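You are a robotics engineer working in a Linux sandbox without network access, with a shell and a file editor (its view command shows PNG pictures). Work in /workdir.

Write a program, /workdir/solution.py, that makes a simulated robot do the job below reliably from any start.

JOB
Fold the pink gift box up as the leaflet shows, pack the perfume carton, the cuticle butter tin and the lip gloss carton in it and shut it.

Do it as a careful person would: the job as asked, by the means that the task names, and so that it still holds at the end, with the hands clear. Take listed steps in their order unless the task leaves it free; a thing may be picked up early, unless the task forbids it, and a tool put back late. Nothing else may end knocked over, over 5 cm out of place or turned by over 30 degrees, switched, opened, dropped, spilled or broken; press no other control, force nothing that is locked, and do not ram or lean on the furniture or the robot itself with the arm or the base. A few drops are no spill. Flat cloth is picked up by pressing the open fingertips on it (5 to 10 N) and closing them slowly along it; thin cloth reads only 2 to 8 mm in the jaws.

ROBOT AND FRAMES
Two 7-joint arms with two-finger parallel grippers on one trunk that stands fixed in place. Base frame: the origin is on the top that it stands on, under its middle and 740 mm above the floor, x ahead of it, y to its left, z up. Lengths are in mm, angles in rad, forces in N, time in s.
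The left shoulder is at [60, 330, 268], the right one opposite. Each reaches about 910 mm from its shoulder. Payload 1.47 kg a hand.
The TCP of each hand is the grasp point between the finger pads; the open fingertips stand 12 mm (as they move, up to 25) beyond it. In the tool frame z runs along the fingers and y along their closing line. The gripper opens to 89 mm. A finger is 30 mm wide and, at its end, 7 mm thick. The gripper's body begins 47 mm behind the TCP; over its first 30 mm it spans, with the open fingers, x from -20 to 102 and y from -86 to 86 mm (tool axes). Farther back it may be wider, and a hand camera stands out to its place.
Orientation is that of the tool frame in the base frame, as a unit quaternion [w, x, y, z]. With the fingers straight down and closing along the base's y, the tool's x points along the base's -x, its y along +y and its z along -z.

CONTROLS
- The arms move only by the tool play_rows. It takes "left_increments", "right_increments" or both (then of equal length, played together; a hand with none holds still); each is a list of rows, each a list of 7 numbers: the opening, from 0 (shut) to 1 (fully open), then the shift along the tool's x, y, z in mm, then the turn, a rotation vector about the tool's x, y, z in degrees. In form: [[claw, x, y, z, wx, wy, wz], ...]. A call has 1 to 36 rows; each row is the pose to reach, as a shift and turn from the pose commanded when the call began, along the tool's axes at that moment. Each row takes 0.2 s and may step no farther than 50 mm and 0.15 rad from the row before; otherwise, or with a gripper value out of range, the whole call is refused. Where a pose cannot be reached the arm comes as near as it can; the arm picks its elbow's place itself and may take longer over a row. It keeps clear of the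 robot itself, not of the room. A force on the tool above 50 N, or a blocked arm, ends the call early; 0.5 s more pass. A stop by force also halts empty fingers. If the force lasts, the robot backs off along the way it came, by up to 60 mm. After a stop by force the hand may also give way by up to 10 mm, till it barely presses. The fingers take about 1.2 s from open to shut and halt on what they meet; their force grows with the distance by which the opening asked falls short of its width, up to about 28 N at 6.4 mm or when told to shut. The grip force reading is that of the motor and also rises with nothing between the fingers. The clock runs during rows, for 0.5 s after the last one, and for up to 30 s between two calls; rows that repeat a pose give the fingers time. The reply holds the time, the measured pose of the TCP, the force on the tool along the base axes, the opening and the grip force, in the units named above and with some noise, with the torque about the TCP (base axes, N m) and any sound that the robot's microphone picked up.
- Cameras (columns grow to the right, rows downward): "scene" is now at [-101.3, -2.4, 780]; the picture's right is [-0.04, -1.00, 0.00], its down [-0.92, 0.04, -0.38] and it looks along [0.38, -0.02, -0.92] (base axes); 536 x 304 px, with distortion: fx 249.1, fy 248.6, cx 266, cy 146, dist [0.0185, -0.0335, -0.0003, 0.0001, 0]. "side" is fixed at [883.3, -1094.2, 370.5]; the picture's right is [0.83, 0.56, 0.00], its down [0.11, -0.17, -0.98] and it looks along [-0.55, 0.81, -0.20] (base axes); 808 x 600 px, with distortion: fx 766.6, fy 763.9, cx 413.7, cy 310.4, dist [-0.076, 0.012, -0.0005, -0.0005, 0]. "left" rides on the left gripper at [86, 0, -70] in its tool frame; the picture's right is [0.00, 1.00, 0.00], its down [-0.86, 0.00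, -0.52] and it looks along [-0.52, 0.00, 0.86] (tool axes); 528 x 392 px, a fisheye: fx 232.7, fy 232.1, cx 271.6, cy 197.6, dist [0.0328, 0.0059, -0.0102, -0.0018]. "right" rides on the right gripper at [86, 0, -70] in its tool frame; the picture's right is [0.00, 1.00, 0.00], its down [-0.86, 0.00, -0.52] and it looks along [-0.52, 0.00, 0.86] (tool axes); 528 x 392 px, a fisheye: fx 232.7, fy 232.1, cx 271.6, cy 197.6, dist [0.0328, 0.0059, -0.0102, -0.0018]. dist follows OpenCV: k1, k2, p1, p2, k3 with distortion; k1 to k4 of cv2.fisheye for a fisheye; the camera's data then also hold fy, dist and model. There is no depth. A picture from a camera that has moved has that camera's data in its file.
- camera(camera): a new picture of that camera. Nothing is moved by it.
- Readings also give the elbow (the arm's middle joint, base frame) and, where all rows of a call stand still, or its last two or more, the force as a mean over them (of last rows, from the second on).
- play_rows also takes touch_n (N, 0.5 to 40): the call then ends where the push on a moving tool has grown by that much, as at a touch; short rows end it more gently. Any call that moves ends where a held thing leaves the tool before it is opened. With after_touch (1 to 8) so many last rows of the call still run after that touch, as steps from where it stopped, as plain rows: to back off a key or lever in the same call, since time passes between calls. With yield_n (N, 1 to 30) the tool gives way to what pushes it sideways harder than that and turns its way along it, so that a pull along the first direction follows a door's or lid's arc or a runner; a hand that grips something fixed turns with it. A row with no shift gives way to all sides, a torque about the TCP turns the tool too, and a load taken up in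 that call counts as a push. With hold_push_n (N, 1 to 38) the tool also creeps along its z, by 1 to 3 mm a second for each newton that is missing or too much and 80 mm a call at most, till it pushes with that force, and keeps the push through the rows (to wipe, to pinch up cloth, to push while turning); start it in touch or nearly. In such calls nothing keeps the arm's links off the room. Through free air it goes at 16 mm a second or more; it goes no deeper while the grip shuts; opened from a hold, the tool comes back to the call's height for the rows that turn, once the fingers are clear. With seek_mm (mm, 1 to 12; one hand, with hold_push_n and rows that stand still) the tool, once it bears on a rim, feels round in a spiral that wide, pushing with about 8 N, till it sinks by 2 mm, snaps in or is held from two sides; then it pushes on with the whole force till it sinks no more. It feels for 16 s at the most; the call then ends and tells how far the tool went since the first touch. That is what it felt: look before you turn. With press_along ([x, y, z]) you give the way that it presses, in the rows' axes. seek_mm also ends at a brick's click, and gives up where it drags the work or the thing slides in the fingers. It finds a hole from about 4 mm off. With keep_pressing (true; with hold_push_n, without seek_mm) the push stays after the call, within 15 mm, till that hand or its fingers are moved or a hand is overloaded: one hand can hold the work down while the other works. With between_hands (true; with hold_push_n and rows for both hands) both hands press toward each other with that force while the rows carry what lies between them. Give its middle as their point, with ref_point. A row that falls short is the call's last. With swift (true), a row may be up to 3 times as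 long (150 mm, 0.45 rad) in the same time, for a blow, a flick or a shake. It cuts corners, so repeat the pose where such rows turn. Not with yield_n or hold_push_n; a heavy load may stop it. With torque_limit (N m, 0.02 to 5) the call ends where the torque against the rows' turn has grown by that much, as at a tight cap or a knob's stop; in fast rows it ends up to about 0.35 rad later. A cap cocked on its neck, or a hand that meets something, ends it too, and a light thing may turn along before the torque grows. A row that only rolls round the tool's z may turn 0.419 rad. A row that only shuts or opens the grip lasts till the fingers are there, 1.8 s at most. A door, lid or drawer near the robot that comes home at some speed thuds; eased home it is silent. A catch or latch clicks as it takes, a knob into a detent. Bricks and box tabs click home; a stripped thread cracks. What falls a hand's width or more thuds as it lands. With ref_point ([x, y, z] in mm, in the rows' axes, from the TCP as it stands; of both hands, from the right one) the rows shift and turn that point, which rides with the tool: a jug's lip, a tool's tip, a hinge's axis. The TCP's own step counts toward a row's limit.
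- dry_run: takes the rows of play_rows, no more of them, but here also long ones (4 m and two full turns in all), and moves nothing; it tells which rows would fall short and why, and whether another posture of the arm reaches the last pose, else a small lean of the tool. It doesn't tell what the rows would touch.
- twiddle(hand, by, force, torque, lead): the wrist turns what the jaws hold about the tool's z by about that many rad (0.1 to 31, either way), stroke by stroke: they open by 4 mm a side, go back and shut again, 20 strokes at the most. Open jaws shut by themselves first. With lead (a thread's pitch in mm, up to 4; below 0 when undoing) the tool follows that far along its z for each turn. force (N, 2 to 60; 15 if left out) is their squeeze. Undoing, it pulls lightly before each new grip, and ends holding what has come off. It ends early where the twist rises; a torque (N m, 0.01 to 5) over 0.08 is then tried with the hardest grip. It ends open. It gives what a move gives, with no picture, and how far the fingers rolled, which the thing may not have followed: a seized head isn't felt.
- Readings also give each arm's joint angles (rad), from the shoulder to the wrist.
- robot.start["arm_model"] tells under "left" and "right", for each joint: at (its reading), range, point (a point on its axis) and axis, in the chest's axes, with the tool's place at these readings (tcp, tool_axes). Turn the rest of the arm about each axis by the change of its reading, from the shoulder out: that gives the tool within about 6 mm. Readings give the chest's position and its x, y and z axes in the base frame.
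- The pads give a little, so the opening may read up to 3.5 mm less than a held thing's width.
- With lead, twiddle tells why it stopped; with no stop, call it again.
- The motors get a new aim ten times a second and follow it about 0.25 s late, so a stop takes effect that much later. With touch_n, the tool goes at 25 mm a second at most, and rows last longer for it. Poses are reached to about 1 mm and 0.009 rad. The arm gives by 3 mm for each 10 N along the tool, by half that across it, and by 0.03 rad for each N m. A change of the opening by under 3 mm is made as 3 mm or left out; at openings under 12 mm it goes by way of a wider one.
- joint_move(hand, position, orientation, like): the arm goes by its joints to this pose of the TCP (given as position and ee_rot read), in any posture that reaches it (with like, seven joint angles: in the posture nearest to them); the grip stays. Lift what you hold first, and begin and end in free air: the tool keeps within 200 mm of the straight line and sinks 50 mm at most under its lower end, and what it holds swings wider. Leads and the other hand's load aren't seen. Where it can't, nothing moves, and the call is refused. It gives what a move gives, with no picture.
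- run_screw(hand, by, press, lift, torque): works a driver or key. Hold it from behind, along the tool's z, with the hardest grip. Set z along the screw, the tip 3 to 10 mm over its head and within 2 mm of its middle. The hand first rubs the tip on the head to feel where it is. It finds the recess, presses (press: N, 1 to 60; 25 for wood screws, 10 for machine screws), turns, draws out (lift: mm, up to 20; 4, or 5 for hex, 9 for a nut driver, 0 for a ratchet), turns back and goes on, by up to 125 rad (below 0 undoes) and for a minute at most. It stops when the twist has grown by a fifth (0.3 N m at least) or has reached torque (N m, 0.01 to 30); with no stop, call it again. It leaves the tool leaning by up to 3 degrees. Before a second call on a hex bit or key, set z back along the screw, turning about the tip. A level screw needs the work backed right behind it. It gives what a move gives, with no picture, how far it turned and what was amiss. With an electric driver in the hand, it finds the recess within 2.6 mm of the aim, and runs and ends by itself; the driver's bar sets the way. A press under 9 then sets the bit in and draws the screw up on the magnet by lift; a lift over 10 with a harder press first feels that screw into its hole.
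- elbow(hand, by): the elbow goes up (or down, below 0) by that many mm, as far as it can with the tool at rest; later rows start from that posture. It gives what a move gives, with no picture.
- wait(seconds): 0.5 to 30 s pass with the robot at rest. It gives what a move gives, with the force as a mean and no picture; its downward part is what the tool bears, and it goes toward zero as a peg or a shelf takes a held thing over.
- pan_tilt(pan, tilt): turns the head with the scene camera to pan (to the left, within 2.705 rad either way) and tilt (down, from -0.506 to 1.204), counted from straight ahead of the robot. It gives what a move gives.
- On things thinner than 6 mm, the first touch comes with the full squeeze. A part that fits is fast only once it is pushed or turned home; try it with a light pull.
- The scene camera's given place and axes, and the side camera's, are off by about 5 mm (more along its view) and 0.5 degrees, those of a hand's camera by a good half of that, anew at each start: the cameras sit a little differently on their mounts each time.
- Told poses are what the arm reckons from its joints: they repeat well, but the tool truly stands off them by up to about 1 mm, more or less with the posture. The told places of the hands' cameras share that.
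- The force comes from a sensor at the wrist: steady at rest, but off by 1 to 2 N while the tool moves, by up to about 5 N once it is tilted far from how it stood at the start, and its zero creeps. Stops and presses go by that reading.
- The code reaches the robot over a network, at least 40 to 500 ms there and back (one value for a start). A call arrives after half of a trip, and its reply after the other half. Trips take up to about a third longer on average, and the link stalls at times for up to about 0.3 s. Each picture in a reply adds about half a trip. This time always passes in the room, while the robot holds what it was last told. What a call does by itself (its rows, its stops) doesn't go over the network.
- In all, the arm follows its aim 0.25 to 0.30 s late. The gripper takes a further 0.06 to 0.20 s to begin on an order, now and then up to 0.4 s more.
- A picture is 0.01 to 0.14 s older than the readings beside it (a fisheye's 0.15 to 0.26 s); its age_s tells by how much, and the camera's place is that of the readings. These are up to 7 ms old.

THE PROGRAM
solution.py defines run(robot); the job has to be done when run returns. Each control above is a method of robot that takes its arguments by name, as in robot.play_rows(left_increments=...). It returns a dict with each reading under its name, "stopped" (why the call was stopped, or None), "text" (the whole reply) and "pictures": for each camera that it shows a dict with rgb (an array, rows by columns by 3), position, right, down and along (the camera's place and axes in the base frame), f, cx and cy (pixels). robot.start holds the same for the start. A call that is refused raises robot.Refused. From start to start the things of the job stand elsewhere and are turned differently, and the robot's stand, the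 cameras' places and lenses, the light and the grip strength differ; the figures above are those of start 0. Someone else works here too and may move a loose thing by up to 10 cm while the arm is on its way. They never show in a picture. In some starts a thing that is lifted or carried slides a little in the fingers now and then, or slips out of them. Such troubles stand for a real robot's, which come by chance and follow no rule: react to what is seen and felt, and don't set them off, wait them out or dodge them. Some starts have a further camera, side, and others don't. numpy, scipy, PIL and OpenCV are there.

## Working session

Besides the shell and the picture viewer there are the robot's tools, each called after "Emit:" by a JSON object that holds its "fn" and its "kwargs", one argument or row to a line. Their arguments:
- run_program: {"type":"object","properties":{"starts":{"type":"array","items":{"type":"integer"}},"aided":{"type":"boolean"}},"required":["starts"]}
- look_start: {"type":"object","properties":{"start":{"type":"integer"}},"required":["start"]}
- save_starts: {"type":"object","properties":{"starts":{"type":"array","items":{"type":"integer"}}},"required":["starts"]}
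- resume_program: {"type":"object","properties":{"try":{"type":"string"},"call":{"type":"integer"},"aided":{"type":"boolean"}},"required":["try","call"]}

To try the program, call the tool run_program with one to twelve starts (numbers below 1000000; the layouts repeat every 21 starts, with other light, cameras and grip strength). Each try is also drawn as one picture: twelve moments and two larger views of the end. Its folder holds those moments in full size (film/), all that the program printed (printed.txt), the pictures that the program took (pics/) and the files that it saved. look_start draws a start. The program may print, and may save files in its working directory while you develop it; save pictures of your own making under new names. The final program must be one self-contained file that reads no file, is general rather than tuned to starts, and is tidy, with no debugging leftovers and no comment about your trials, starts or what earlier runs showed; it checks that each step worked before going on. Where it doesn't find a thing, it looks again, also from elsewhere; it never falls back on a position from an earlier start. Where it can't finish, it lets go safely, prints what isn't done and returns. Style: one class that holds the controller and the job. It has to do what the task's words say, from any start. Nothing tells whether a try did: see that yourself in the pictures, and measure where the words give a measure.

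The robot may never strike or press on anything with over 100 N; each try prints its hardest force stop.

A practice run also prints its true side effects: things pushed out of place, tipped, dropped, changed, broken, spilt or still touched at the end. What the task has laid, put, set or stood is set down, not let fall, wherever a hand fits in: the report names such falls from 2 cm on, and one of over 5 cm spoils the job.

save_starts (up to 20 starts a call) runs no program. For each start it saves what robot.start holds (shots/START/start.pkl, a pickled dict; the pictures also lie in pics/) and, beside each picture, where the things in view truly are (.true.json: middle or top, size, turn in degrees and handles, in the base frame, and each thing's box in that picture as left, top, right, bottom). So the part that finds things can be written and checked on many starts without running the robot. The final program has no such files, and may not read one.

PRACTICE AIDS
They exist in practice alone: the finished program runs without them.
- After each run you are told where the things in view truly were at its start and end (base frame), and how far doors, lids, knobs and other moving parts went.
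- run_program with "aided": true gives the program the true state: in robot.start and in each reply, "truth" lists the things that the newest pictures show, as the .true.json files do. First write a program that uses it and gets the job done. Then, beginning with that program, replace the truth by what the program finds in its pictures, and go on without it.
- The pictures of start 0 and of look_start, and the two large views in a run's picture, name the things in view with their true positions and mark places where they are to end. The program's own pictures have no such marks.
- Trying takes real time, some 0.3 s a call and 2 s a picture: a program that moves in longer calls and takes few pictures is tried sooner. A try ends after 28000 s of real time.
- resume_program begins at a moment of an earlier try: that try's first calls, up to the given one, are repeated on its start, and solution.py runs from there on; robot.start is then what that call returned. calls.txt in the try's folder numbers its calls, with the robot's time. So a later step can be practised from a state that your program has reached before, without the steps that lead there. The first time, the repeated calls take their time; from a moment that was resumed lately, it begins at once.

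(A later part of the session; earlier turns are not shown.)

```bash
cd /workdir && sed -n 262,322p src/e_job.py
```

```text
        return [self.over_side(side, *key) for key in keys + [(91, 81, 18), (87, 76, 15)]]

    def rolling(self, side, outer):
        """Poses in which one finger stands the outer wall up and the other one rolls the inner wall down behind it."""
        keys = [(93.3 + 48 * cos(angle) + 1.5 - 60, 1.5 + 48 * sin(angle) + 60, 45, 85) for angle in np.linspace(outer - 14, 90, 5)]
        keys += [(55, 82, 38, 51), (72, 70, 28, 26), (76, 61, 18, 21), (71, 53, 8, 25), (65, 41, 0, 31), (61, 28, 0, 35),
                 (62, 17, 0, 34), (67, 11, 0, 29), (76, 11, 0, 20), (84.8, 11, 0, 10)]
        poses = [self.over_side(side, *key) for key in keys]
        return [backed(poses[0], 55), *poses]

    def ear_hold(self, side):
        """A grip on the tips of both ears of a side. Pushed down, it stands the front and the back wall square."""
        front, back = (54 - (49 - 28 * cos(self.folds[wall])) / sin(self.folds[wall]) for wall in ('front', 'back'))
        return tip_at((side * 90, 3 + (back - front) / 2, 25), aim(-Y, (0, -14)), 44.)

    def square_walls(self, hand):
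        """Pull the gripped ears down on the floor, and keep them there."""
        gripped = self.measured(hand)
        if not 1.5 < gripped.o < 6:
            raise Blocked('the ears are not between the fingers')
        self.move(hand, self.goal[hand], rest=25, hold_push_n=27, keep_pressing=True, press_along=(-Z @ gripped.R).tolist())
        self.note('square', self.measured(hand).p[2] - reach(0), self.measured(hand).p - gripped.p)

    def roll_side(self, side):
        """Stand a side flap up, crease its ridge, roll it in over the ears and press its tabs home.

        The crease under the ridge is stiffer than the one beyond it, so it only bends when the ridge itself is pressed.
        """
        creased, holder_presses = self.folds['top', side] > 32, not self.locked
        raising = [] if creased else self.raising(side)
        rolling = self.rolling(side, self.folds['outer', side] if creased else 50)
        holds = [self.ear_hold(-side)] if holder_presses else self.far_holds(side)
        way, hand = self.prepare([dict(work=raising + rolling, hold=hold) for hold in holds])
        self.take_places(hand, way['work'][0], way['hold'])
        self.expect({'front': (None, 5), 'back': (None, 8), 'lid': (None, 5), ('outer', side): (55, 20), ('top', side): (50, 20),
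                     ('inner', side): (30, 20), **{(ear, end): (None, 5) for ear in ('front ear', 'back ear') for end in (1, -1)}})
        if holder_presses:
            self.square_walls(OTHER[hand])
        clicks = self.clicks
        if not creased:
            self.follow(hand, raising[:2], step=20)
            self.follow(hand, raising[2:], step=12)
            self.note('raised')
            sag = self.give(hand) @ turn(Z, self.place[2]) @ [side * .3, 0, 1]
            for u, z, lean, force in ((86, 73, 15, 8), (85, 71, 13, 14), (83, 68, 6, 18), (81, 65, 0, 14)):
                self.move(hand, shifted(placed(self.over_side(side, u, z, lean), self.place), -sag * force), step=2, rest=1)
                self.note('ridge', self.local(self.measured(hand).p + self.measured(hand).R[:, 2] * reach(0), self.place))
            self.wait(6)
            self.follow(hand, [self.over_side(side, 100, 95, 20), self.over_side(side, 150, 135, 40)], step=20)
            self.note('off')
            self.follow(hand, rolling[:1], rest=3)
        zero = self.force(hand)
        self.follow(hand, rolling[1:], step=5, rest=1)
        self.note('rolled')
        self.grip(hand, 0)
        self.note('shut', self.reading[hand + '_opening'])
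        self.load(hand, np.zeros(3), zero)
        self.note('centred', self.reading[hand + '_opening'], self.local(self.measured(hand).p + self.measured(hand).R[:, 2] * reach(0), self.place))
        if not 6.5 < self.measured(hand).o < 13:
            raise Blocked('the side walls did not close over the ears')
        self.move(hand, *[self.goal[hand]._replace(o=opening) for opening in (13, 13, 13, 20)], rest=1)
```

```bash
cd /workdir && cat src/c_plan.py
```

```text
    # ---- Planning

    @staticmethod
    def posture(hand, pose):
        """Balls (x, y, z, radius) round an arm with its elbow up, the wrist's roll, and how strained it is."""
        p, R, shoulder = pose.p, pose.R, SHOULDER[hand]
        along = R[..., 2]
        hub = p - along * WRIST_BACK
        level = unit(np.cross(along, np.cross(Z, hub - shoulder)))
        aside = level
        for _ in range(8):
            wrist = hub - aside * WRIST_ASIDE
            distance = np.linalg.norm(wrist - shoulder, axis=-1, keepdims=True)
            line = (wrist - shoulder) / distance
            left = unit(np.cross(Z, line))
            ahead = np.clip((distance ** 2 + UPPER_ARM ** 2 - FOREARM ** 2) / (2 * distance), -UPPER_ARM, UPPER_ARM)
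            elbow = shoulder + line * ahead + np.cross(line, left) * np.sqrt(UPPER_ARM ** 2 - ahead ** 2)
            fore = unit(wrist - elbow)
            bend = fore - along * dot(fore, along)[..., None]
            aside = unit(aside + unit(bend + .12 * level) * np.sign(dot(bend, level) + .12)[..., None])
        pivot, upper = np.cross(aside, along), unit(elbow - shoulder)
        roll = np.degrees(np.arctan2(dot(np.cross(aside, R[..., 0]), -along), dot(aside, R[..., 0])))
        distance = distance[..., 0]
        strain = (shortfall(-distance, -600, 25) + shortfall(distance, 190, 20) + shortfall(-abs(roll), -140, 12)
                  + shortfall(dot(pivot, left), .6, .25) + shortfall(dot(bend, level), .3, .25)
                  + shortfall(np.linalg.norm((wrist - shoulder)[..., :2], axis=-1), 150, 25)
                  + shortfall(-abs(heading(line)), -135, 15))
        half = pose.o / 2
        tool = [(0, s * y, z, r) for s in (1, -1) for y, z, r in
                ((half + 4, 10, 16), (half + 6, -16, 19), (28 + .7 * half, -52, 25), (17, -82, 38), (17, -125, 40))]
        tool = np.array(tool + [(-42, 0, -101, 26), (92, 0, -82, 26), (55, 0, -125, 18),
                                (0, 0, -170, 44), (0, 0, -212, 45), (0, 0, -250, 45)], float)
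        outside, inside = np.sign(shoulder[1]) * left, -np.sign(shoulder[1]) * pivot
        sway = .2 * abs(dot(elbow - shoulder, np.cross(left, Z)) - 52)[..., None]
        links = [(wrist, 46), ((wrist + hub) / 2, 44), (wrist + 60 * inside, 42), (wrist - 70 * fore + 55 * inside, 40)]
        links += [(elbow + fore * d, 48) for d in (80, 145, 210, 280)]
        links += [(elbow, 65), (elbow + (80 + sway) * outside, 45), (elbow + (65 + sway) * outside + 70 * fore, 45)]
        links += [(shoulder + upper * d, 55) for d in (110, 175, 240)]
        links += [(shoulder - 80 * outside, 50), (shoulder - 65 * outside + 80 * upper, 46)]
        links += [(0 * p + shoulder - Z * d, 58) for d in (0, 70, 140, 210)]
        centres = np.concatenate([p[..., None, :] + tool[:, :3] @ np.swapaxes(R, -1, -2),
                                  np.stack([centre for centre, _ in links], -2)], -2)
        radii = np.r_[tool[:, 3], [radius for _, radius in links]]
        return np.concatenate([centres, np.broadcast_to(radii[:, None], centres.shape[:-1] + (1,))], -1), roll, strain

    @staticmethod
    def gap(a, b):
        """Least distance between two sets of balls."""
        ca, cb = a[..., :3], b[..., :3]
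        squared = dot(ca, ca)[..., None] + dot(cb, cb)[..., None, :] - 2 * ca @ np.swapaxes(cb, -1, -2)
        return (np.sqrt(np.maximum(squared, 0)) - a[..., 3:] - b[..., None, :, 3]).min((-1, -2))

    @staticmethod
    def local(points, place):
        """Points of the base frame in the frame of a thing at (x, y, yaw)."""
        return (points - [place[0], place[1], 0]) @ turn(Z, place[2])

    def margins(self, points):
        """How far points are from the table's front edge, and from its other edges, where walls may stand."""
        q, (length, depth) = self.local(points, self.table), TABLE
        return q[..., 1] + depth / 2, np.minimum(length / 2 - abs(q[..., 0]), depth / 2 - q[..., 1])

    def off_leaflet(self, points):
        width, depth, height = LEAFLET
        q = self.local(points, self.leaflet)
        slope = unit([0, depth, height])
        up = np.clip(q @ slope, 0, np.hypot(depth, height))
        nearest = np.clip(q[..., :1], -width / 2, width / 2) * X + up[..., None] * slope
        under = (q @ np.cross(X, slope) < 0) & (q[..., 1] < depth + 60)
        return np.where(under, abs(q[..., 0]) - width / 2, np.linalg.norm(q - nearest, axis=-1))

    def off_tray(self, points):
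        beyond = abs(self.local(points, self.tray)) - [TRAY[0] / 2, TRAY[1] / 2, 24]
        return np.linalg.norm(np.maximum(beyond, 0), axis=-1) + np.minimum(beyond[..., :2].max(-1), 0) * (
            beyond[..., 2] < 0)

    def arm_cost(self, hand, pose, tray=True):
        """Cost of the strain on an arm and of its nearness to the room, and the balls round it."""
        balls, _, strain = self.posture(hand, pose)
        centres, radii = balls[..., :-4, :3], balls[..., :-4, 3]
        cost = (strain + risk((self.margins(centres)[1] - radii).min(-1) - self.caution, 20)
                + risk((self.off_leaflet(centres) - radii)[..., :-3].min(-1) - self.caution, 30)
                + risk(self.gap(balls[..., :-4, :], POST), 25)
                + risk(self.gap(balls[..., :16, :], balls[..., -7:, :]), 25)
                + risk(self.gap(balls[..., :20, :], COLUMN[OTHER[hand]]), 30) + shortfall(pose.p[..., 0], 120, 110))
        if tray and self.tray is not None:
            cost = cost + shortfall((self.off_tray(centres) - radii).min(-1), 15, 8)
        return cost, balls

    def box_cost(self, points, places):
        """Cost of having the box, with these points, at these places."""
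        world, feet = spread(points, places), grid((-75, 75), (-40, 40))
        standing = world[..., points[:, 2] > 8, :]
        cost = (shortfall(np.minimum(*self.margins(spread(feet, places))).min(-1), 22, 8)
                + shortfall(self.margins(world)[1].min(-1), 15, 10)
                + shortfall(self.off_leaflet(world).min(-1), 25, 12))
        if self.tray is not None:
            cost = cost + shortfall(self.off_tray(world).min(-1), 22, 10)
        if standing.size:
            balls = np.concatenate([standing, 0 * standing[..., :1]], -1)
            cost = cost + shortfall(self.gap(balls, np.vstack([POST[:7], COLUMN['left'][:3], COLUMN['right'][:3]])), 15, 15)
        return cost

    def card(self, radius):
        """Balls along all edges and creases of the box."""
        points = rim(BLANK, box_frames(self.box_state()))[::2]
        return np.c_[points, np.full(len(points), radius)]

    @staticmethod
    def stack(poses):
        return Pose(np.array([pose.p for pose in poses]), np.array([pose.R for pose in poses]),
                    max(pose.o for pose in poses))

    def route(self, hand, target, other=None):
        """The safest of some ways that rise, swing round the arm's own axis and come down, and its cost.

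        `other` is the pose of the other hand, if that counts as being in the way.
        """
        start, shoulder = self.goal[hand], SHOULDER[hand]
        ends = []
        for pose in (start, target):
            axis = np.cross(-Z, pose.R[:, 2])
            tilt = unit(axis) * np.arctan2(np.linalg.norm(axis), -pose.R[2, 2])
            bearing = heading(pose.p - shoulder)
            roll = wrap(heading(Rotation.from_rotvec(-tilt).apply(pose.R[:, 0])) - bearing)
            ends.append(np.array([np.linalg.norm((pose.p - shoulder)[:2]), bearing, roll, *tilt]))
        joint = np.degrees(self.reading[hand + '_joint angles'][6]) * (1 if hand == 'left' else -1)
        ends[0][2] += 360 * round((joint - ends[0][2]) / 360)
        ends[1][2] += 360 * round((self.posture(hand, target)[1] - ends[1][2]) / 360)
        card = None if self.place is None else self.card(30 if self.picked else 5)
        other = other and self.posture(OTHER[hand], other)[0]
        best = (None, np.inf)
        for height, radius in itertools.product((0, 140, 220, 290, 360), (None, 220, 300, 420)):
            low, high = max(start.p[2], height), max(target.p[2], height)
            swing = []
            for part in np.linspace(0, 1, 11):
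                out, bearing, roll, *tilt = ends[0] + (ends[1] - ends[0]) * part
                out += (radius - out) * min(1, 4 * part, 4 - 4 * part) if radius else 0
                swing.append(Pose(shoulder * [1, 1, 0] + [out * cos(bearing), out * sin(bearing), low + (high - low) * part],
                                  Rotation.from_rotvec(tilt).as_matrix() @ aim((cos(bearing + roll), sin(bearing + roll))),
                                  target.o if part or hand in self.busy else start.o))
            way = [start, swing[0]._replace(p=(start.p + swing[0].p) / 2), *swing,
                   target._replace(p=(target.p + swing[-1].p) / 2), target]
            cost, balls = self.arm_cost(hand, self.stack(way))
            cost[3:-3] += shortfall((balls[3:-3, :16, 2] - balls[3:-3, :16, 3]).min(-1), 45, 10)
            if card is not None:
                cost[3:-3] += shortfall(self.gap(balls[3:-3, :-4], card), 25, 10)
            if self.picked:
                cost += shortfall(self.margins(self.stack(way).p)[0], 50, 40)
            if other is not None:
                cost = cost + risk(self.gap(balls, other) - 20, 25)
            cost = np.maximum(cost - np.maximum(*(cost[k] * np.linspace(1 + k, -k, len(cost)) for k in (0, -1))), 0)
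            cost = cost.max() + cost.mean() + height / 4000 + .05 * bool(radius)
            if cost < best[1]:
                best = (way[1:], cost)
        return best

    def stand_aside(self, hand, poses, shun=None):
        """Park a hand where it is clear of the room, of the other arm at these poses and of a spot to `shun`."""
        other = self.posture(OTHER[hand], self.stack(poses))[0].reshape(-1, 4)
        spots = [Pose(SHOULDER[hand] * [1, 1, 0] + [out * cos(bearing), out * sin(bearing), z],
                      aim((cos(bearing), sin(bearing))), self.goal[hand].o)
                 for bearing in range(-105, 106, 15) for out in (280, 350, 420, 490, 560) for z in (220, 290, 360)]
        cost, balls = self.arm_cost(hand, self.stack(spots))
        cost = 2 * cost + shortfall(self.gap(balls, other), 90, 40)
        if self.place is not None:
            cost = cost + shortfall(self.gap(balls, self.card(0)), 110, 60)
        cost = cost + np.linalg.norm(self.stack(spots).p - self.goal[hand].p, axis=-1) / 2000
        if shun is not None:
            cost = cost + shortfall(np.linalg.norm(self.stack(spots).p - shun, axis=-1), 250, 100)
        routes = [(*self.route(hand, spots[k], self.measured(OTHER[hand])), cost[k]) for k in np.argsort(cost)[:4]]
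        self.fly(hand, *min(routes, key=lambda route: route[1] + route[2])[:2])

    def rate(self, ways, shapes, places, limit=np.inf):
        """Cost of a step with the box at each of these places, up to a limit, and the way and hand that work best.

        A way has the poses of the hand that works and of the one that holds (or None), in the box frame. `shapes`
        are crease angles that the box goes through.
        """
        if len(places) > 4000:
            parts = [self.rate(ways, shapes, part, limit) for part in np.array_split(places, 2)]
            return np.r_[parts[0][0], parts[1][0]], parts[0][1] + parts[1][1]
        base = self.box_cost(np.vstack([box_points({**self.folds, **shape}) for shape in ({}, *shapes)]), places)
        base += 3 * nearness(places, self.shunned, 45, 20)
        options = list(itertools.product(ways, HANDS))
        costs, choices = np.full(len(places), float(limit)), np.zeros(len(places), int)
        for number, (way, hand) in enumerate(options):
            cost, work = base + way.get('extra', {}).get(hand, 0), way['work']
            jobs = [(OTHER[hand], pose) for pose in (backed(way['hold'], 75), way['hold'])] if way.get('hold') else []
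            jobs += [(hand, work[k]) for k in sorted(set(np.linspace(0, len(work) - 1, 6).round().astype(int)))]
            jobs += [(hand, backed(work[0], 30)), (hand, backed(work[-1], 60))]
            low = [pose.p + pose.R[:, 2] * 20 for _, pose in jobs if pose.p[2] < 45]
            if low:
                cost += shortfall(np.minimum(*self.margins(spread(np.array(low), places))).min(-1), 15, 8)
            alive, worst, holder = np.arange(len(places)), np.zeros(len(places)), None
            for mover, pose in jobs:
                live = (cost + worst)[alive] < costs[alive]
                alive, holder = alive[live], None if holder is None else holder[live]
                extra, balls = self.arm_cost(mover, placed(pose, places[alive]))
                if mover != hand:
                    holder = balls
                    cost[alive] += .6 * extra
                    continue
                if holder is not None:
                    extra += risk(np.minimum(self.gap(balls[:, 13:], holder), self.gap(balls, holder[:, 13:])) - 20, 20)
                worst[alive] = np.maximum(worst[alive], extra)
            alive = alive[(cost + worst)[alive] < costs[alive]]
            costs[alive], choices[alive] = (cost + worst)[alive], number
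        return costs, [options[number] for number in choices]

    def stroke_cost(self, hand, poses):
        wound = abs(np.diff(self.posture(hand, poses)[1])).max() > 150
        return self.arm_cost(hand, poses)[0].max() + 50 * wound

    def carry_plan(self, ways, shapes, limit):
        """The move that takes the box by its front wall to where a step costs least, if that is under the limit."""
        near, points, best = np.arange(-24, 25, 8), box_points(self.folds), None
        places = np.vstack([PLACES[(np.minimum(*self.margins(PLACES * [1, 1, 0])) > 60) & (PLACES[:, 0] > 50)],
                            *(self.place + grid(near, near, yaw) for yaw in (-8, 0, 8))])
        changes = np.c_[places[:, :2] - self.place[:2], wrap(places[:, 2] - self.place[2])]
        costs = (self.rate(ways, shapes, places, min(limit, 8))[0] + np.linalg.norm(changes[:, :2], axis=1) / 600
                 + abs(changes[:, 2]) / 200)
        limit = min(limit, 8)
        holds = [tip_at((u, -54, 34), aim(camera), 34.) for u in (-45, 45) for camera in (X, -X)]
        parts = np.linspace(0, 1, 11)[:, None]
        bows = np.array([(0, 0, 0)] + [(size * cos(a), size * sin(a), 0) for size in (50, 110) for a in range(0, 360, 60)])
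        for cost, change in ((costs[k], changes[k]) for k in np.argsort(costs)[:150] if costs[k] < limit):
            paths = self.place + change * parts + bows[:, None] * np.sin(np.pi * parts)
            danger = self.box_cost(points, paths)
            danger = np.maximum(danger - np.maximum(danger[:, :1], danger[:, -1:]), 0).max(1) + np.linalg.norm(bows, axis=1) / 500
            for k, hand, hold in itertools.product(np.argsort(danger)[:3], HANDS, holds):
                if cost + danger[k] < limit:
                    total = cost + danger[k] + max(self.stroke_cost(hand, placed(pose, paths[k][ends]))
                                                   for pose, ends in ((hold, ...), (backed(hold, 50), [0, 5, -1])))
                    if total < limit:
                        limit, best = total, functools.partial(self.carry, hand, hold, paths[k])
        return best

    def slide_plan(self, ways, shapes):
        """Work out what a step costs from anywhere if the flat blank is first dragged and twisted stroke by stroke.

        Returns a function that gives the next stroke, if the cost from there on is under a limit.
        """
        def read(table, places):
            table = table.reshape(*LATTICE, -1)
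            at = (places - PLACES[0]) / STEPS
            return map_coordinates(np.dstack([table, table[..., :1]]), [at[..., 0], at[..., 1], at[..., 2] % table.shape[2]],
                                   order=1, cval=CEILING)

        def efforts(places, spots, shift, twist, danger):
            stops = np.array([slid(places, spots[0], shift * part, twist * part) for part in (0, 1 / 3, 2 / 3, 1)])
            hold = [read(table, spread(spots, stops[[0, -1]])).max(0).min(-1) for table in holds]
            return stops[-1], .15 + danger(stops[1:]).max(0) * .6 + np.minimum(*hold) / 2
        points, floor, holds, visited = box_points(self.folds), PLACES[PLACES[:, 2] == 0], [], []
        for hand in HANDS:
            outward = turn(Z, heading(floor - SHOULDER[hand]) + np.array([[-50], [0], [50]])) @ aim(X)
            cost = self.arm_cost(hand, Pose(floor + 0 * outward[..., 0] + Z * 15, outward, OPEN))[0].mean(0)
            holds.append(np.minimum(cost + shortfall(np.minimum(*self.margins(floor)), 65, 15), CEILING))
        dangers = np.minimum(np.hstack([self.box_cost(points, part) for part in np.array_split(PLACES, 12)]), CEILING)
        ahead, free = self.rate(ways, shapes, PLACES, 5)[0], dangers < CEILING
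        ahead[ahead == 5] = CEILING
        strokes = [(DRAG_SPOTS, size * np.array([cos(a), sin(a), 0]), 0)
                   for size in (20, 55, 100) for a in np.arange(0, 360, 45 if size < 30 else 22.5)]
        strokes += [(spot[None], np.zeros(3), twist) for spot in TWIST_SPOTS for twist in (-45, -30, -15, 15, 30, 45)]
        links = [efforts(PLACES[free], *stroke, functools.partial(read, dangers)) for stroke in strokes]
        for ends, cost in links * 7:
            ahead[free] = np.minimum(ahead[free], cost + read(ahead, ends))
        strokes += [(DRAG_SPOTS, shift, 0) for shift in grid(*[np.arange(-35, 36, 10)] * 2)]
        strokes += [(spot[None], np.zeros(3), twist) for spot in TWIST_SPOTS for twist in (-37, -22, -8, 8, 22, 37)]

        def next_stroke(limit):
            visited.append(self.place)
            ends, costs = map(np.array, zip(*(efforts(self.place, *stroke, functools.partial(self.box_cost, points))
                                              for stroke in strokes)))
            costs += np.minimum(read(ahead, ends), self.rate(ways, shapes, ends, CEILING)[0])
            costs += .4 * nearness(ends, visited, 22, 8)
            self.note('plan', 'slide', float(costs.min()), self.place)
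            return functools.partial(self.drag, *strokes[costs.argmin()]) if costs.min() < limit else None
        return next_stroke
```

```bash
cd /workdir && cat src/a_base.py src/a_c_class.py src/b_move.py
```

```text
"""Folds the pink gift box, packs the three presents and shuts the lid.

Box frame: u runs along the floor's long side, v from the front wall to the lid, z up. Lengths are in mm and
angles in degrees. Every step is a set of hand poses in that frame; a planner picks the hands and the place on
the table where the step can be done, and the box is looked at before and after it.
"""
import contextlib
import functools
import itertools
import re
from collections import namedtuple

import cv2
import numpy as np
from scipy.linalg import block_diag
from scipy.ndimage import map_coordinates
from scipy.spatial.transform import Rotation

Pose = namedtuple('Pose', 'p R o')  # TCP position, tool axes, opening
Solid = namedtuple('Solid', 'thickness points outs plates')
Fit = namedtuple('Fit', 'state mounts covariance share latest count')  # shares of the outline in sight that were found

X, Y, Z = np.eye(3)
HANDS = ('left', 'right')
CAMERAS = (*HANDS, 'scene')
OTHER = {'left': 'right', 'right': 'left'}
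SHOULDER = {'left': np.array([60., 330, 268]), 'right': np.array([60., -330, 268])}
UPPER_ARM, FOREARM, WRIST_BACK, WRIST_ASIDE = 297.7, 351.2, 247., 76.
OPEN = 88.7
CARD = 3.
LEAFLET = (420., 152., 265.)  # width, depth and height of the leaning board
TABLE, TRAY = (1220., 810.), (240., 130.)
EDGE_NOISE, MODEL_NOISE = 1.3, 1.2  # how far a seen edge may be off, in pixels, and a reckoned one, in mm

# The presents: their size, how far down from the top their colour shows, and the way into the box. Each station of
# that way has the present's u and v, its height over the floor, its tilt toward the box's middle and its twist.
Present = namedtuple('Present', 'length width height shown way')
PRESENTS = {
    'perfume carton': Present(70, 36, 18, 1, ((-24, 0, 80, 8, 0), (-26, 2, 14, 12, 0), (-30, 6, 4, 14, 0), (-52, 10, 3, 15, 0))),
    'cuticle butter tin': Present(47, 47, 17, 7, ((17, 6, 80, 3, 0), (18, 14, 14, 3, 0), (18, 16, 4, 3, 0), (3, 22, 3, 0, 0))),
    'lip gloss carton': Present(95, 20, 17, 17, ((14, -4, 80, 4, 45), (14, -4, 29, 4, 45), (36, 0, 29, 10, 0), (54, 0, 26, 14, 0),
                                                 (54, 2, 4, 14, 0), (55, 9, 3, 14, 0))),
}

# Spots where open fingertips press on the flat blank to drag it, and to twist it (on small panels, which turn
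# easily), and the share of the fingertips' way and turn that the blank follows.
DRAG_SPOTS = np.array([(0, 0, 0), (0, 85, 0), (0, 160, 0)], float)
TWIST_SPOTS = np.array([(u, v, 0) for u in (114, -114) for v in (130, 42, -42)], float)
DRAG_SHARE, TWIST_SHARE = .65, .34

# Places (x, y, yaw) of the box that the planner tries, and the cost from which it takes them all to be equally bad.
STEPS, LATTICE, CEILING = np.array([20., 20, 15]), (36, 51), 12.
PLACES = np.indices((*LATTICE, 24)).reshape(3, -1).T * STEPS + [-60, -500, 0]

# Balls (x, y, z, radius) round the camera post, and round the room that an arm takes up over its own foot.
POST = np.array([(0, 0, 25, 52), (60, 0, 100, 32), (0, 0, 100, 40), (-85, 0, 100, 40)]
                + [(15 - .23 * z, 0, z, 30) for z in range(160, 800, 55)], float)
COLUMN = {hand: np.array([(*SHOULDER[hand][:2], z, 62 if z < 200 else 100) for z in range(30, 600, 70)])
          for hand in HANDS}


def _panels():
    """Panels of the blank, parents first: name -> (parent, point on the crease, way out from it, outline)."""
    def span(u, v0, v1):
        return [(-u, v0), (u, v0), (u, v1), (-u, v1)]
    panels = {
        'floor': (None, (0, 0), (0, 0), span(93.3, -54, 54)),
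        'front': ('floor', (0, -54), (0, -1), span(90, -117, -54)),
        'back': ('floor', (0, 54), (0, 1), span(90, 54, 117)),
        'lid': ('back', (0, 117), (0, 1), span(82, 117, 221.4)),
        'tuck': ('lid', (0, 221.4), (0, 1), span(82, 221.4, 278)),
    }
    ear = [(90, 57), (139, 57), (139, 98), (120, 113), (90, 113)]
    sides = {
        'front ear': ('front', 90, [(u, -v) for u, v in ear]),
        'back ear': ('back', 90, ear),
        'outer': ('floor', 93.3, [(93.3, -54), (156.3, -54), (156.3, 54), (93.3, 54)]),
        'top': ('outer', 156.3, [(156.3, -51), (163.3, -51), (163.3, 51), (156.3, 51)]),
        'inner': ('top', 163.3, [(163.3, -51), (225, -48), (225, 48), (163.3, 51)]),
        'wing': ('lid', 82, [(82, 120), (103, 128), (124, 148), (139, 175), (139, 198), (82, 217)]),
    }
    for side in (1, -1):
        for name, (parent, crease, outline) in sides.items():
            parent = (parent, side) if parent in sides else parent
            panels[name, side] = (parent, (side * crease, 0), (side, 0), [(side * u, v) for u, v in outline])
    return panels


PANELS = _panels()
CREASES = list(PANELS)[1:]


class Failed(Exception):
    """The job cannot go on."""


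class Blocked(Exception):
    """A move did not get where it was meant to."""


def unit(v):
    v = np.asarray(v, float)
    return v / np.maximum(np.linalg.norm(v, axis=-1, keepdims=True), 1e-9)


def dot(a, b):
    return np.sum(a * b, axis=-1)


def wrap(angle):
    return (angle + 180) % 360 - 180


def heading(v):
    return np.degrees(np.arctan2(v[..., 1], v[..., 0]))


def cos(angle):
    return np.cos(np.radians(angle))


def sin(angle):
    return np.sin(np.radians(angle))


def turn(axis, angle):
    """Matrix that turns about an axis, for one angle or for many."""
    skew, angle = np.cross(np.eye(3), unit(axis)), np.asarray(angle)[..., None, None]
    return np.eye(3) + sin(angle) * skew + (1 - cos(angle)) * skew @ skew


def shortfall(value, wanted, scale):
    """Cost that grows as a clearance falls below what is wanted."""
    return (np.maximum(wanted - value, 0) / scale) ** 2


def risk(gap, wanted):
    """Cost of a gap: slight where it is ample, and steep below what is wanted."""
    return shortfall(gap, wanted, wanted / 2) + shortfall(gap, 3 * wanted, 3 * wanted)


def nearness(places, others, distance, angle):
    """For each place, about how many of the others lie within a distance and an angle of it."""
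    apart = places[:, None] - np.reshape(others, (-1, 3))
    return np.exp(-np.sum((apart[..., :2] / distance) ** 2, -1) - (wrap(apart[..., 2]) / angle) ** 2).sum(1)


def aim(camera, lean=(0, 0)):
    """Axes of a tool that points down with its camera toward `camera`, its rear end leaning toward u and v."""
    z = -unit([np.tan(np.radians(lean[0])), np.tan(np.radians(lean[1])), 1])
    x = np.array([camera[0], camera[1], 0.])
    x = unit(x - z * (x @ z))
    return np.column_stack([x, np.cross(z, x), z])


def reach(opening):
    """How far the fingertips stand beyond the TCP."""
    return np.sqrt(55 ** 2 - (opening / 2 - 8.9) ** 2) - 29.7


def tip_at(point, R, opening=0., x=0., y=0.):
    """Pose that brings the spot (x, y) of the fingertips' plane to `point`."""
    return Pose(np.asarray(point, float) - R @ [x, y, reach(opening)], R, opening)


def shifted(pose, by):
    return pose._replace(p=pose.p + by)


def backed(pose, distance):
    """A pose drawn back along its fingers."""
    return shifted(pose, -pose.R[..., 2] * distance)


def placed(pose, place):
    """A pose of the box frame in the base frame, for one place (x, y, yaw) of the box or for many."""
    place = np.asarray(place, float)
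    B = turn(Z, place[..., 2])
    return Pose(B @ pose.p + place * [1, 1, 0], B @ pose.R, pose.o)


def spread(points, place):
    """Points of the box frame in the base frame, for one place of the box or for many."""
    place = np.asarray(place, float)
    return points @ np.swapaxes(turn(Z, place[..., 2]), -1, -2) + (place * [1, 1, 0])[..., None, :]


def slid(places, spot, shift, twist):
    """Places of the box after it has been shifted, and twisted about one of its spots."""
    twisted = places + Z * twist
    return twisted + shift + (spread(spot[None], places) - spread(spot[None], twisted))[..., 0, :]


def panel_frames(folds):
    """Turn and shift that take each panel from the flat blank to its place at these crease angles."""
    frames = {None: (np.eye(3), np.zeros(3))}
    for name, (parent, crease, out, _) in PANELS.items():
        R, t = frames[parent]
        angle = folds.get(name, 0)
        if angle:
            hinge, fold = np.array([*crease, CARD / 2]), turn(np.cross([*out, 0], Z), angle)
            R, t = R @ fold, t + R @ (hinge - fold @ hinge)
        frames[name] = (R, t)
    return frames


def box_points(folds):
    """Corners, edge middles and middles of all panels."""
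    points = []
    for name, (R, t) in panel_frames(folds).items():
        if name:
            corners = np.array([(u, v, CARD / 2) for u, v in PANELS[name][3]])
            points.append(np.vstack([corners, (corners + np.roll(corners, 1, 0)) / 2, corners.mean(0)]) @ R.T + t)
    points = np.vstack(points)
    return points[np.unique(np.round(points / 18), axis=0, return_index=True)[1]]


class Packer:
    def __init__(self, robot):
        self.robot = robot
        self.reading = robot.start
        self.goal = {hand: self.measured(hand) for hand in HANDS}
        self.busy = set()  # hands that hold something
        self.folds = dict.fromkeys(PANELS, 0.)
        self.place = self.table = self.leaflet = self.tray = None
        self.presents = {}  # name -> place
        self.picked = None  # the hand that has a present, and the pose in which it took it
        self.packing_sides = (1, -1)
        self.locked, self.clicks = set(), 0  # sides whose tabs are home, and clicks heard
        self.shunned = []  # places of the box where the present step has gone wrong
        self.caution = 0  # further room to leave round the arms, once one of them has brushed something
        self.doubts = {}  # crease -> by how much its angle may be off until the next look
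        self.mounts = np.zeros(6 * len(CAMERAS))  # shift and turn of each camera on its mount
        self.mount_doubt = np.diag(np.repeat([3, .4, 3, .4, 6, .6], 3) ** 2)
        self.lenses = {}  # each hand's camera in the frame of its tool
        for hand in HANDS:
            view, tool = self.view(hand, robot.start['pictures'][hand]), self.goal[hand]
            self.lenses[hand] = {**view, 'position': (view['told'] - tool.p) @ tool.R, 'axes': tool.R.T @ view['axes']}

    # ---- Moving the hands

    def measured(self, hand):
        w, x, y, z = self.reading[hand + '_ee_rot']
        return Pose(np.array(self.reading[hand + '_position']), Rotation.from_quat([x, y, z, w]).as_matrix(),
                    min(self.reading[hand + '_opening'], OPEN))

    def force(self, hand):
        return np.array(self.reading[hand + '_wrist_force'])

    def call(self, control, **arguments):
        try:
            reply = getattr(self.robot, control)(**arguments)
        except self.robot.Refused as refusal:
            raise Blocked(str(refusal))
        if 'left_position' in reply:
            self.reading = reply
        self.clicks += str(reply.get('heard')).count('click')
        self.caution = min(self.caution + 5 * ('leant on' in reply['text']), 20)
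        return reply

    def wait(self, seconds):
        self.call('wait', seconds=seconds)

    def move(self, hand, *poses, step=40., rest=0, carrying=False, **options):
        """Go through poses of the base frame. Returns why the move stopped early, or None."""
        rows, last = [], self.goal[hand]
        for pose in poses:
            swing = Rotation.from_matrix(last.R.T @ pose.R).as_rotvec()
            count = int(np.ceil(max(np.linalg.norm(pose.p - last.p) / step, np.linalg.norm(swing) / .13, 1e-3)))
            rows += [Pose(last.p + (pose.p - last.p) * part, last.R @ Rotation.from_rotvec(swing * part).as_matrix(),
                          pose.o) for part in np.arange(1, count + 1) / count]
            last = pose
        rows += [last] * rest
        while rows:
            stopped, done = self.play(hand, rows[:36], options)
            if stopped and (carrying or 'held thing' not in stopped):
                return stopped
            rows = rows[done:]
            if stopped and rows:
                return self.move(hand, *rows, step=step, **options)
        return None

    def play(self, hand, rows, options):
        """Play one call's rows and keep track of the pose that the arm is then commanded to."""
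        start = self.goal[hand]
        increments = [[row.o / OPEN, *start.R.T @ (row.p - start.p),
                       *np.degrees(Rotation.from_matrix(start.R.T @ row.R).as_rotvec())] for row in rows]
        reply = self.call('play_rows', **{hand + '_increments': np.array(increments).tolist()}, **options)
        stopped, now = reply['stopped'], self.measured(hand)
        short = 'out of reach' in reply['text']
        touched = bool(stopped) and 'as much as was asked' in stopped
        row = re.match(r'stopped in row (\d+)', stopped or '')
        if touched and row and 'hold_push_n' not in options:
            before, after = ([start] + rows)[int(row[1]) - 1:int(row[1]) + 1]
            way = unit(after.p - before.p)
            self.goal[hand] = after._replace(p=before.p + way * ((now.p - before.p) @ way))
        elif stopped or short:
            self.goal[hand] = now._replace(o=rows[int(row[1]) - 1].o if row else rows[-1].o)
        else:
            self.goal[hand] = rows[-1]._replace(p=now.p) if 'hold_push_n' in options else rows[-1]
        if short or stopped and not touched and 'held thing' not in stopped:
            raise Blocked(stopped or f'the {hand} hand fell short')
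        return stopped, int(row[1]) if row else len(rows)

    def settle(self, hand):
        """In free air the commanded pose is taken to be the measured one, so that small errors do not add up."""
        self.goal[hand] = self.measured(hand)._replace(o=self.goal[hand].o)

    def grip(self, hand, opening):
        self.move(hand, self.goal[hand]._replace(o=opening), rest=1)

    def follow(self, hand, poses, **options):
        """Go through poses of the box frame."""
        return self.move(hand, *(placed(pose, self.place) for pose in poses), **options)

    def touch(self, hand, way, force=2.5):
        """Move slowly by `way` until the hand touches something."""
        if not self.move(hand, shifted(self.goal[hand], way), step=1.5, touch_n=force):
            raise Blocked(f'the {hand} hand found nothing to touch')

    def give(self, hand):
        """Matrix that turns a force on the tool into the distance by which the arm gives."""
        out = unit((self.goal[hand].p - SHOULDER[hand]) * [1, 1, 0])
        axes = np.column_stack([out, np.cross(Z, out), Z])
        return axes @ np.linalg.inv([[1.9, 0, -1], [0, 1.9, 0], [-1, 0, 2.8]]) @ axes.T

    def load(self, hand, wanted, zero):
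        """Press on what the hand touches until the force on it is `wanted` more than `zero`."""
        for _ in range(3):
            missing = wanted + zero - self.force(hand)
            if np.linalg.norm(missing) < 2:
                break
            self.move(hand, shifted(self.goal[hand], -.85 * self.give(hand) @ missing), step=4, rest=1)

    def press(self, hand, force):
        """Come down on what is under the fingertips and keep pressing on it."""
        self.touch(hand, -Z * 18)
        way = unit(-self.give(hand) @ Z)
        self.busy.add(hand)
        self.move(hand, self.goal[hand], rest=10, hold_push_n=float(force * -way[2]), keep_pressing=True,
                  press_along=(self.goal[hand].R.T @ way).tolist())

    def withdraw(self, hand, distance=75.):
        """Draw the hand back along its fingers."""
        self.move(hand, backed(self.goal[hand], distance), rest=1)
        self.settle(hand)
        self.busy.discard(hand)

    def travel(self, hand, pose, then=()):
        """Go through free air to a pose of the base frame.

        The other hand, if it is free, first makes room for that way and for the poses that follow.
        """
        other = OTHER[hand]
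        if other not in self.busy:
            needed = self.route(hand, pose)[0] + list(then)
            balls = self.posture(hand, self.stack(needed))[0]
            if self.gap(balls, self.posture(other, self.measured(other))[0]).min() < 75:
                self.stand_aside(other, needed)
        self.fly(hand, *self.route(hand, pose, self.measured(other)))

    def square_up(self, hand):
        """The upper arm's roll drifts from move to move. Bring it back to the posture that the planner reckons with."""
        joints = np.array(self.reading[hand + '_joint angles'])
        if abs(joints[2]) > .3 and self.arm_cost(hand, self.measured(hand))[0] < 3:
            joints[[0, 2]] += np.array([1, -1]) * joints[2]
            with contextlib.suppress(Blocked):
                self.call('joint_move', hand=hand, position=self.reading[hand + '_position'],
                          orientation=self.reading[hand + '_ee_rot'], like=joints.tolist())
            self.settle(hand)
            self.note('square', hand, joints, self.reading[hand + '_joint angles'])

    def fly(self, hand, route, cost):
        self.note('plan', 'route', hand, float(cost))
        if cost > 9:
            raise Blocked(f'there is no free way for the {hand} hand')
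        self.move(hand, *route, step=45, rest=1)
        self.settle(hand)
        self.square_up(hand)
        if np.linalg.norm(self.goal[hand].p - route[-1].p) > .7:
            self.move(hand, route[-1], rest=1)
            self.settle(hand)
```

```bash
cd /workdir && cat aid.py lg.sh dry.py offline.py build.py
```

```text
import sys,pickle,time,traceback; sys.path.insert(0,'/workdir')
from job import *
import job
np.set_printoptions(precision=1,suppress=True,linewidth=220)
NAMES={'front wall':'front','back wall':'back','lid':'lid','tuck flap':'tuck'}
for sn,s in (('right',1),('left',-1)):
    for a,b in (('front ear','front ear'),('back ear','back ear'),('outer wall','outer'),('wall top','top'),('inner wall','inner'),('lid wing','wing')): NAMES[sn+' '+a]=(b,s)
def short(k): return k if isinstance(k,str) else ''.join(w[0] for w in k[0].split())+'+-'[k[1]<0]
ENV={9:(((21,71,46.7),(1220,800)),(-74,60,41)),2:(((333,-170,-90),(1220,800)),(395.7,-145.3,-94))}
class Aided(Packer):
    """practice wrapper: logs the truth"""
    quiet=False
    def __init__(s,robot):
        s.t0=time.time(); s.full=open('full.txt','w'); pics=robot.start.setdefault('pictures',{})
        for h in HANDS:
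            if h not in pics: pics[h]=pickle.load(open('/workdir/shots/0/start.pkl','rb'))['pictures'][h]
        super().__init__(robot); s.true={}; s.tf={}; s.fresh={}; s.log=[]; s.n=0; s.take(robot.start); s.sounds=[]; s.shown={}
    def take(s,rep):
        tr=rep.get('truth') or []
        if isinstance(tr,dict): tr=tr.get('things',[])
        s.fresh={}
        for t in tr:
            n=t['name'].replace('pink gift box ',''); s.true[n]=t
            if n in NAMES: s.tf[NAMES[n]]=s.fresh[NAMES[n]]=t['now']
    def call(s,control,**a):
        s.n+=1; rep=super().call(control,**a); s.take(rep)
        s.log.append({k:v for k,v in rep.items() if k not in('pictures','truth','arm_model')})
        for l in rep['text'].split('\n'):
            if not l.startswith(('t:','left_','right_','chest','head','left joints allow','right joints allow','stops so far')) and 'as much as was asked' not in l and l.strip() and control!='camera' and l!='stopped: None': 'hardest' in l or s.say('  !',l[:150],loud='held thing' not in l and 'hardest' not in l and 'stopped in' not in l)
        return rep
    def tplace(s):
        b=s.true['pink gift box']; return np.array([*b['centre'][:2],b['yaw']],float)
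    def tstate(s): return np.r_[s.tplace(),[s.tf.get(n,0) for n in CREASES]]
    def err(s,x,names=None):
        e=x-s.tstate(); b=s.local(np.r_[x[:2],0],s.tplace())
        return f'err u{b[0]:+.1f} v{b[1]:+.1f} y{wrap(e[2]):+.1f} '+' '.join(f'{short(n)}={t:.0f}{d:+.0f}' for k,(n,t,d) in enumerate(zip(CREASES,s.tstate()[3:],e[3:])) if abs(d)>2.5 or (names is not None and names[k]))
    def note(s,*a):
        if a[0]=='plan' and a[1]=='route' and a[3]<1.5: return
        if a[0]=='plan':
            if a[1]!='slide': s.say(*[round(x,1) if isinstance(x,float) else x for x in a[1:]],loud=a[1]=='route' and a[3]>4)
        elif a[0]=='survey': pickle.dump([{k:v for k,v in w.items() if k!='maps'} for w in a[2]],open('surveyviews.pkl','wb')); s.say('survey',np.array(a[1],float).round(2).tolist(),s.table,s.leaflet,s.tray,s.place)
        elif a[0]=='step': s.say('STEP',a[1],loud=False); s.save(f'./at{s.n:04d}.pkl')
        elif a[0]=='view': s.say(' view',a[1],'%.2f %.2f'%(a[2].share,a[2].latest),a[2].count,s.err(a[2].state),loud=False)
        elif a[0]=='sight':
            _,n,sc,fit,view=a; t=s.true.get(n); e=t and np.r_[fit.state[:2]-t['centre'][:2],wrap(2*(fit.state[2]-t['yaw']))/2*(n[0]!='c')]
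            s.say(' sight',n[:4],view['name'],'%.2f %.2f'%(sc,fit.share),fit.count,e,t and s.local(np.array(t['centre']),s.tplace()),t and (round(wrap(t['yaw']-s.tplace()[2])),t['tilt']),loud=bool(t and sc>1.3 and fit.share>.45 and abs(e).max()>5))
        elif a[0]=='confirm': s.say(' confirm',a[1],'%.2f'%a[2].share,a[2].count,s.err(a[2].state),loud=a[2].share<.5)
        elif a[0]=='looked':
            _,views,exp,doubt,fit=a; e=fit.state-s.tstate(); s.say('look',len(views),'%.2f'%fit.share,s.tplace(),s.err(fit.state,doubt[3:]>4),loud=abs(e[:2]).max()>3 or abs(e[3:]).max()>8)
            pickle.dump(dict(views=[{k:v for k,v in w.items() if k!='maps'} for w in views],expected=exp,doubt=doubt,truth=s.tstate(),mounts=s.mounts,mount_doubt=s.mount_doubt,n=s.n,table=s.table),open(f'look{s.n:04d}.pkl','wb'))
        else: s.say(*a,'|',' '.join(f'{short(k)}={v:.0f}' for k,v in s.fresh.items() if abs(v-s.shown.get(k,0))>.8),'|',*[f'{h[0]}{np.round(s.local(s.force(h)+[*s.place[:2],0],s.place))}' for h in HANDS],s.tplace(),loud=False); s.shown.update({k:v for k,v in s.fresh.items() if abs(v-s.shown.get(k,0))>.8})
    def say(s,*a,loud=True):
        print(f'#{s.n} [{time.time()-s.t0:.0f}/{time.process_time():.0f}]',*a,file=s.full,flush=True)
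        if loud or not s.quiet: print(f'#{s.n}',*a)
    KEEP=('place','folds','table','leaflet','tray','goal','true','tf','n','mounts','mount_doubt','lenses','doubts','presents','packing_sides','packed','busy','locked','clicks','caution','picked')
    def save(s,name): pickle.dump({k:getattr(s,k) for k in s.KEEP if hasattr(s,k)},open(name if '/' in name else f'/workdir/v/{name}.pkl','wb'))
    def restore(s,name):
        for k,v in pickle.load(open(name if '/' in name else f'/workdir/v/{name}.pkl','rb')).items(): setattr(s,k,v[0] if k=='table' and isinstance(v,tuple) else v)
    def items(s): print('   items',*[f"{n[:4]} {s.local(np.array(s.true[n]['centre']),s.tplace())} yaw {wrap(s.true[n]['yaw']-s.tplace()[2]):.0f} tilt {s.true[n]['tilt']}" for n in PRESENTS if n in s.true])
def main(cls):
    def deco(f):
        def run(robot):
            d=cls(robot)
            try: f(d)
            except (Blocked,Failed) as e: print('BLOCKED',d.n,e,[np.round(d.reading[h+'_joint angles'],2).tolist() for h in HANDS]); print(''.join(traceback.format_exc().split('\n')[3:12:2])[:600])
            pickle.dump(d.log,open('log.pkl','wb'))
        return run
    return deco
def regoal(d):
    d.goal={h:d.measured(h)._replace(o=d.measured(h).o) for h in HANDS}
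# lg.sh RUNDIR [from] [to]
awk -F'[# ]' -v a=${2:-0} -v b=${3:-99999} '$2>=a && $2<=b' $1/full.txt | grep -v " view \| confirm\|route\|square left\|square right" | sed 's/\[[0-9]*\/[0-9]*\] //; s/\. \+/ /g; s/\.\]/]/g; s/\[ \+/[/g; s/\(\.[0-9]\)[0-9]\+/\1/g' | cut -c1-${W:-150}
import sys,time
from offline import *
np.set_printoptions(precision=0,suppress=True)
class Dry(Packer):
    def note(s,*a):
        if a[0]=='plan' and not isinstance(a[1],str): s.last=(a[1],a[2])
    def look(s,*a,**k): pass
    def carry(s,hand,hold,path): s.place=path[-1].copy(); s.place[2]=wrap(s.place[2]); s.moves+='c'
    def drag(s,spots,shift,twist): s.place=slid(s.place,spots[0],shift,twist); s.moves+='t' if twist else 'd'
    def prepare(s,*a):
        s.choice=super().prepare(*a); raise Stop
    def op(s,name,res,f,*a):
        s.moves=''; t=time.process_time(); bad=''
        try: f(*a)
        except Stop: pass
        except Blocked: bad='!!'
        s.out.append(f'{name}{bad}:{s.moves}{s.last[0]:.1f}{s.last[1][0]}'+(str(s.place).replace(' ]',']').replace('[ ','[').replace('  ',' ') if s.moves else '')); s.folds.update(res)
def dry(k):
    d=Dry(R(pickle.load(open(f'/workdir/shots/{k}/start.pkl','rb'))))
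    for n,v in ENV[k].items(): setattr(d,n,v[0] if n=='table' else v)
    d.out=[]; d.op('F',{'front':84},d.fold_front); d.op('T',{'tuck':24},d.lift_tuck); d.op('B',{'back':80,'lid':4},d.fold_back)
    for s,(w,e) in itertools.product((1,-1),((-1,'front ear'),(1,'back ear'))): d.op(e[0]+'+-'[s<0],{(e,s):82},d.fold_ear,s,w)
    for s in (-1,1):
        d.op('L',{('inner',s):26,('top',s):3},d.lift_side,s); d.op('R',{},d.roll_side,s); d.lock(s)
        if s<0: d.op('tip',{'lid':-13},d.tip_lid_back)
    d.op('CT',{'tuck':88},d.crease_tuck)
    for s in (1,-1): d.op('W',{('wing',s):89},d.fold_wing,s)
    d.op('S',{'lid':76},d.shut_lid); d.op('P',{},d.press_lid)
    print(k,*d.out,flush=True)
if __name__=='__main__':
    for k in sys.argv[1:]: dry(int(k))
import pickle,numpy as np
from job import *
from vis import R
ENV=pickle.load(open('/workdir/v/env.pkl','rb'))
class Stop(Exception): pass
class Off(Packer):
    def note(s,*a): pass
    def prepare(s,ways,shapes=(),**o): s.args=(ways,shapes,o); raise Stop
def make(k):
    d=Off(R(pickle.load(open(f'/workdir/shots/{k}/start.pkl','rb'))))
    for n,v in ENV[k].items(): setattr(d,n,v[0] if n=='table' else v)
    return d
def ways(d,f,*a):
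    try: f(*a)
    except Stop: return d.args

def from_run(run,n,state=None):
    """Packer at call n of a run, with the state saved at or before it"""
    import glob
    k=int(run.split('start')[1].split('_')[0].strip('/'))%21
    d=Off(R(pickle.load(open(f'/workdir/shots/{min(k,19)}/start.pkl','rb'))))
    f=state or [x for x in sorted(glob.glob(run+'/at*.pkl')) if int(x[-8:-4])<=n][-1]
    for a,v in pickle.load(open(f,'rb')).items(): setattr(d,a,v[0] if a=='table' and isinstance(v,tuple) else v)
    L=[x for x in pickle.load(open(run+'/log.pkl','rb'))[:n] if 'left_position' in x]
    d.reading=L[-1]; d.goal={h:d.measured(h) for h in HANDS}
    return d
import glob
open('/workdir/job.py','w').write(''.join(open(f).read() for f in sorted(glob.glob('/workdir/src/*.py'))).rstrip()+'\n')
```

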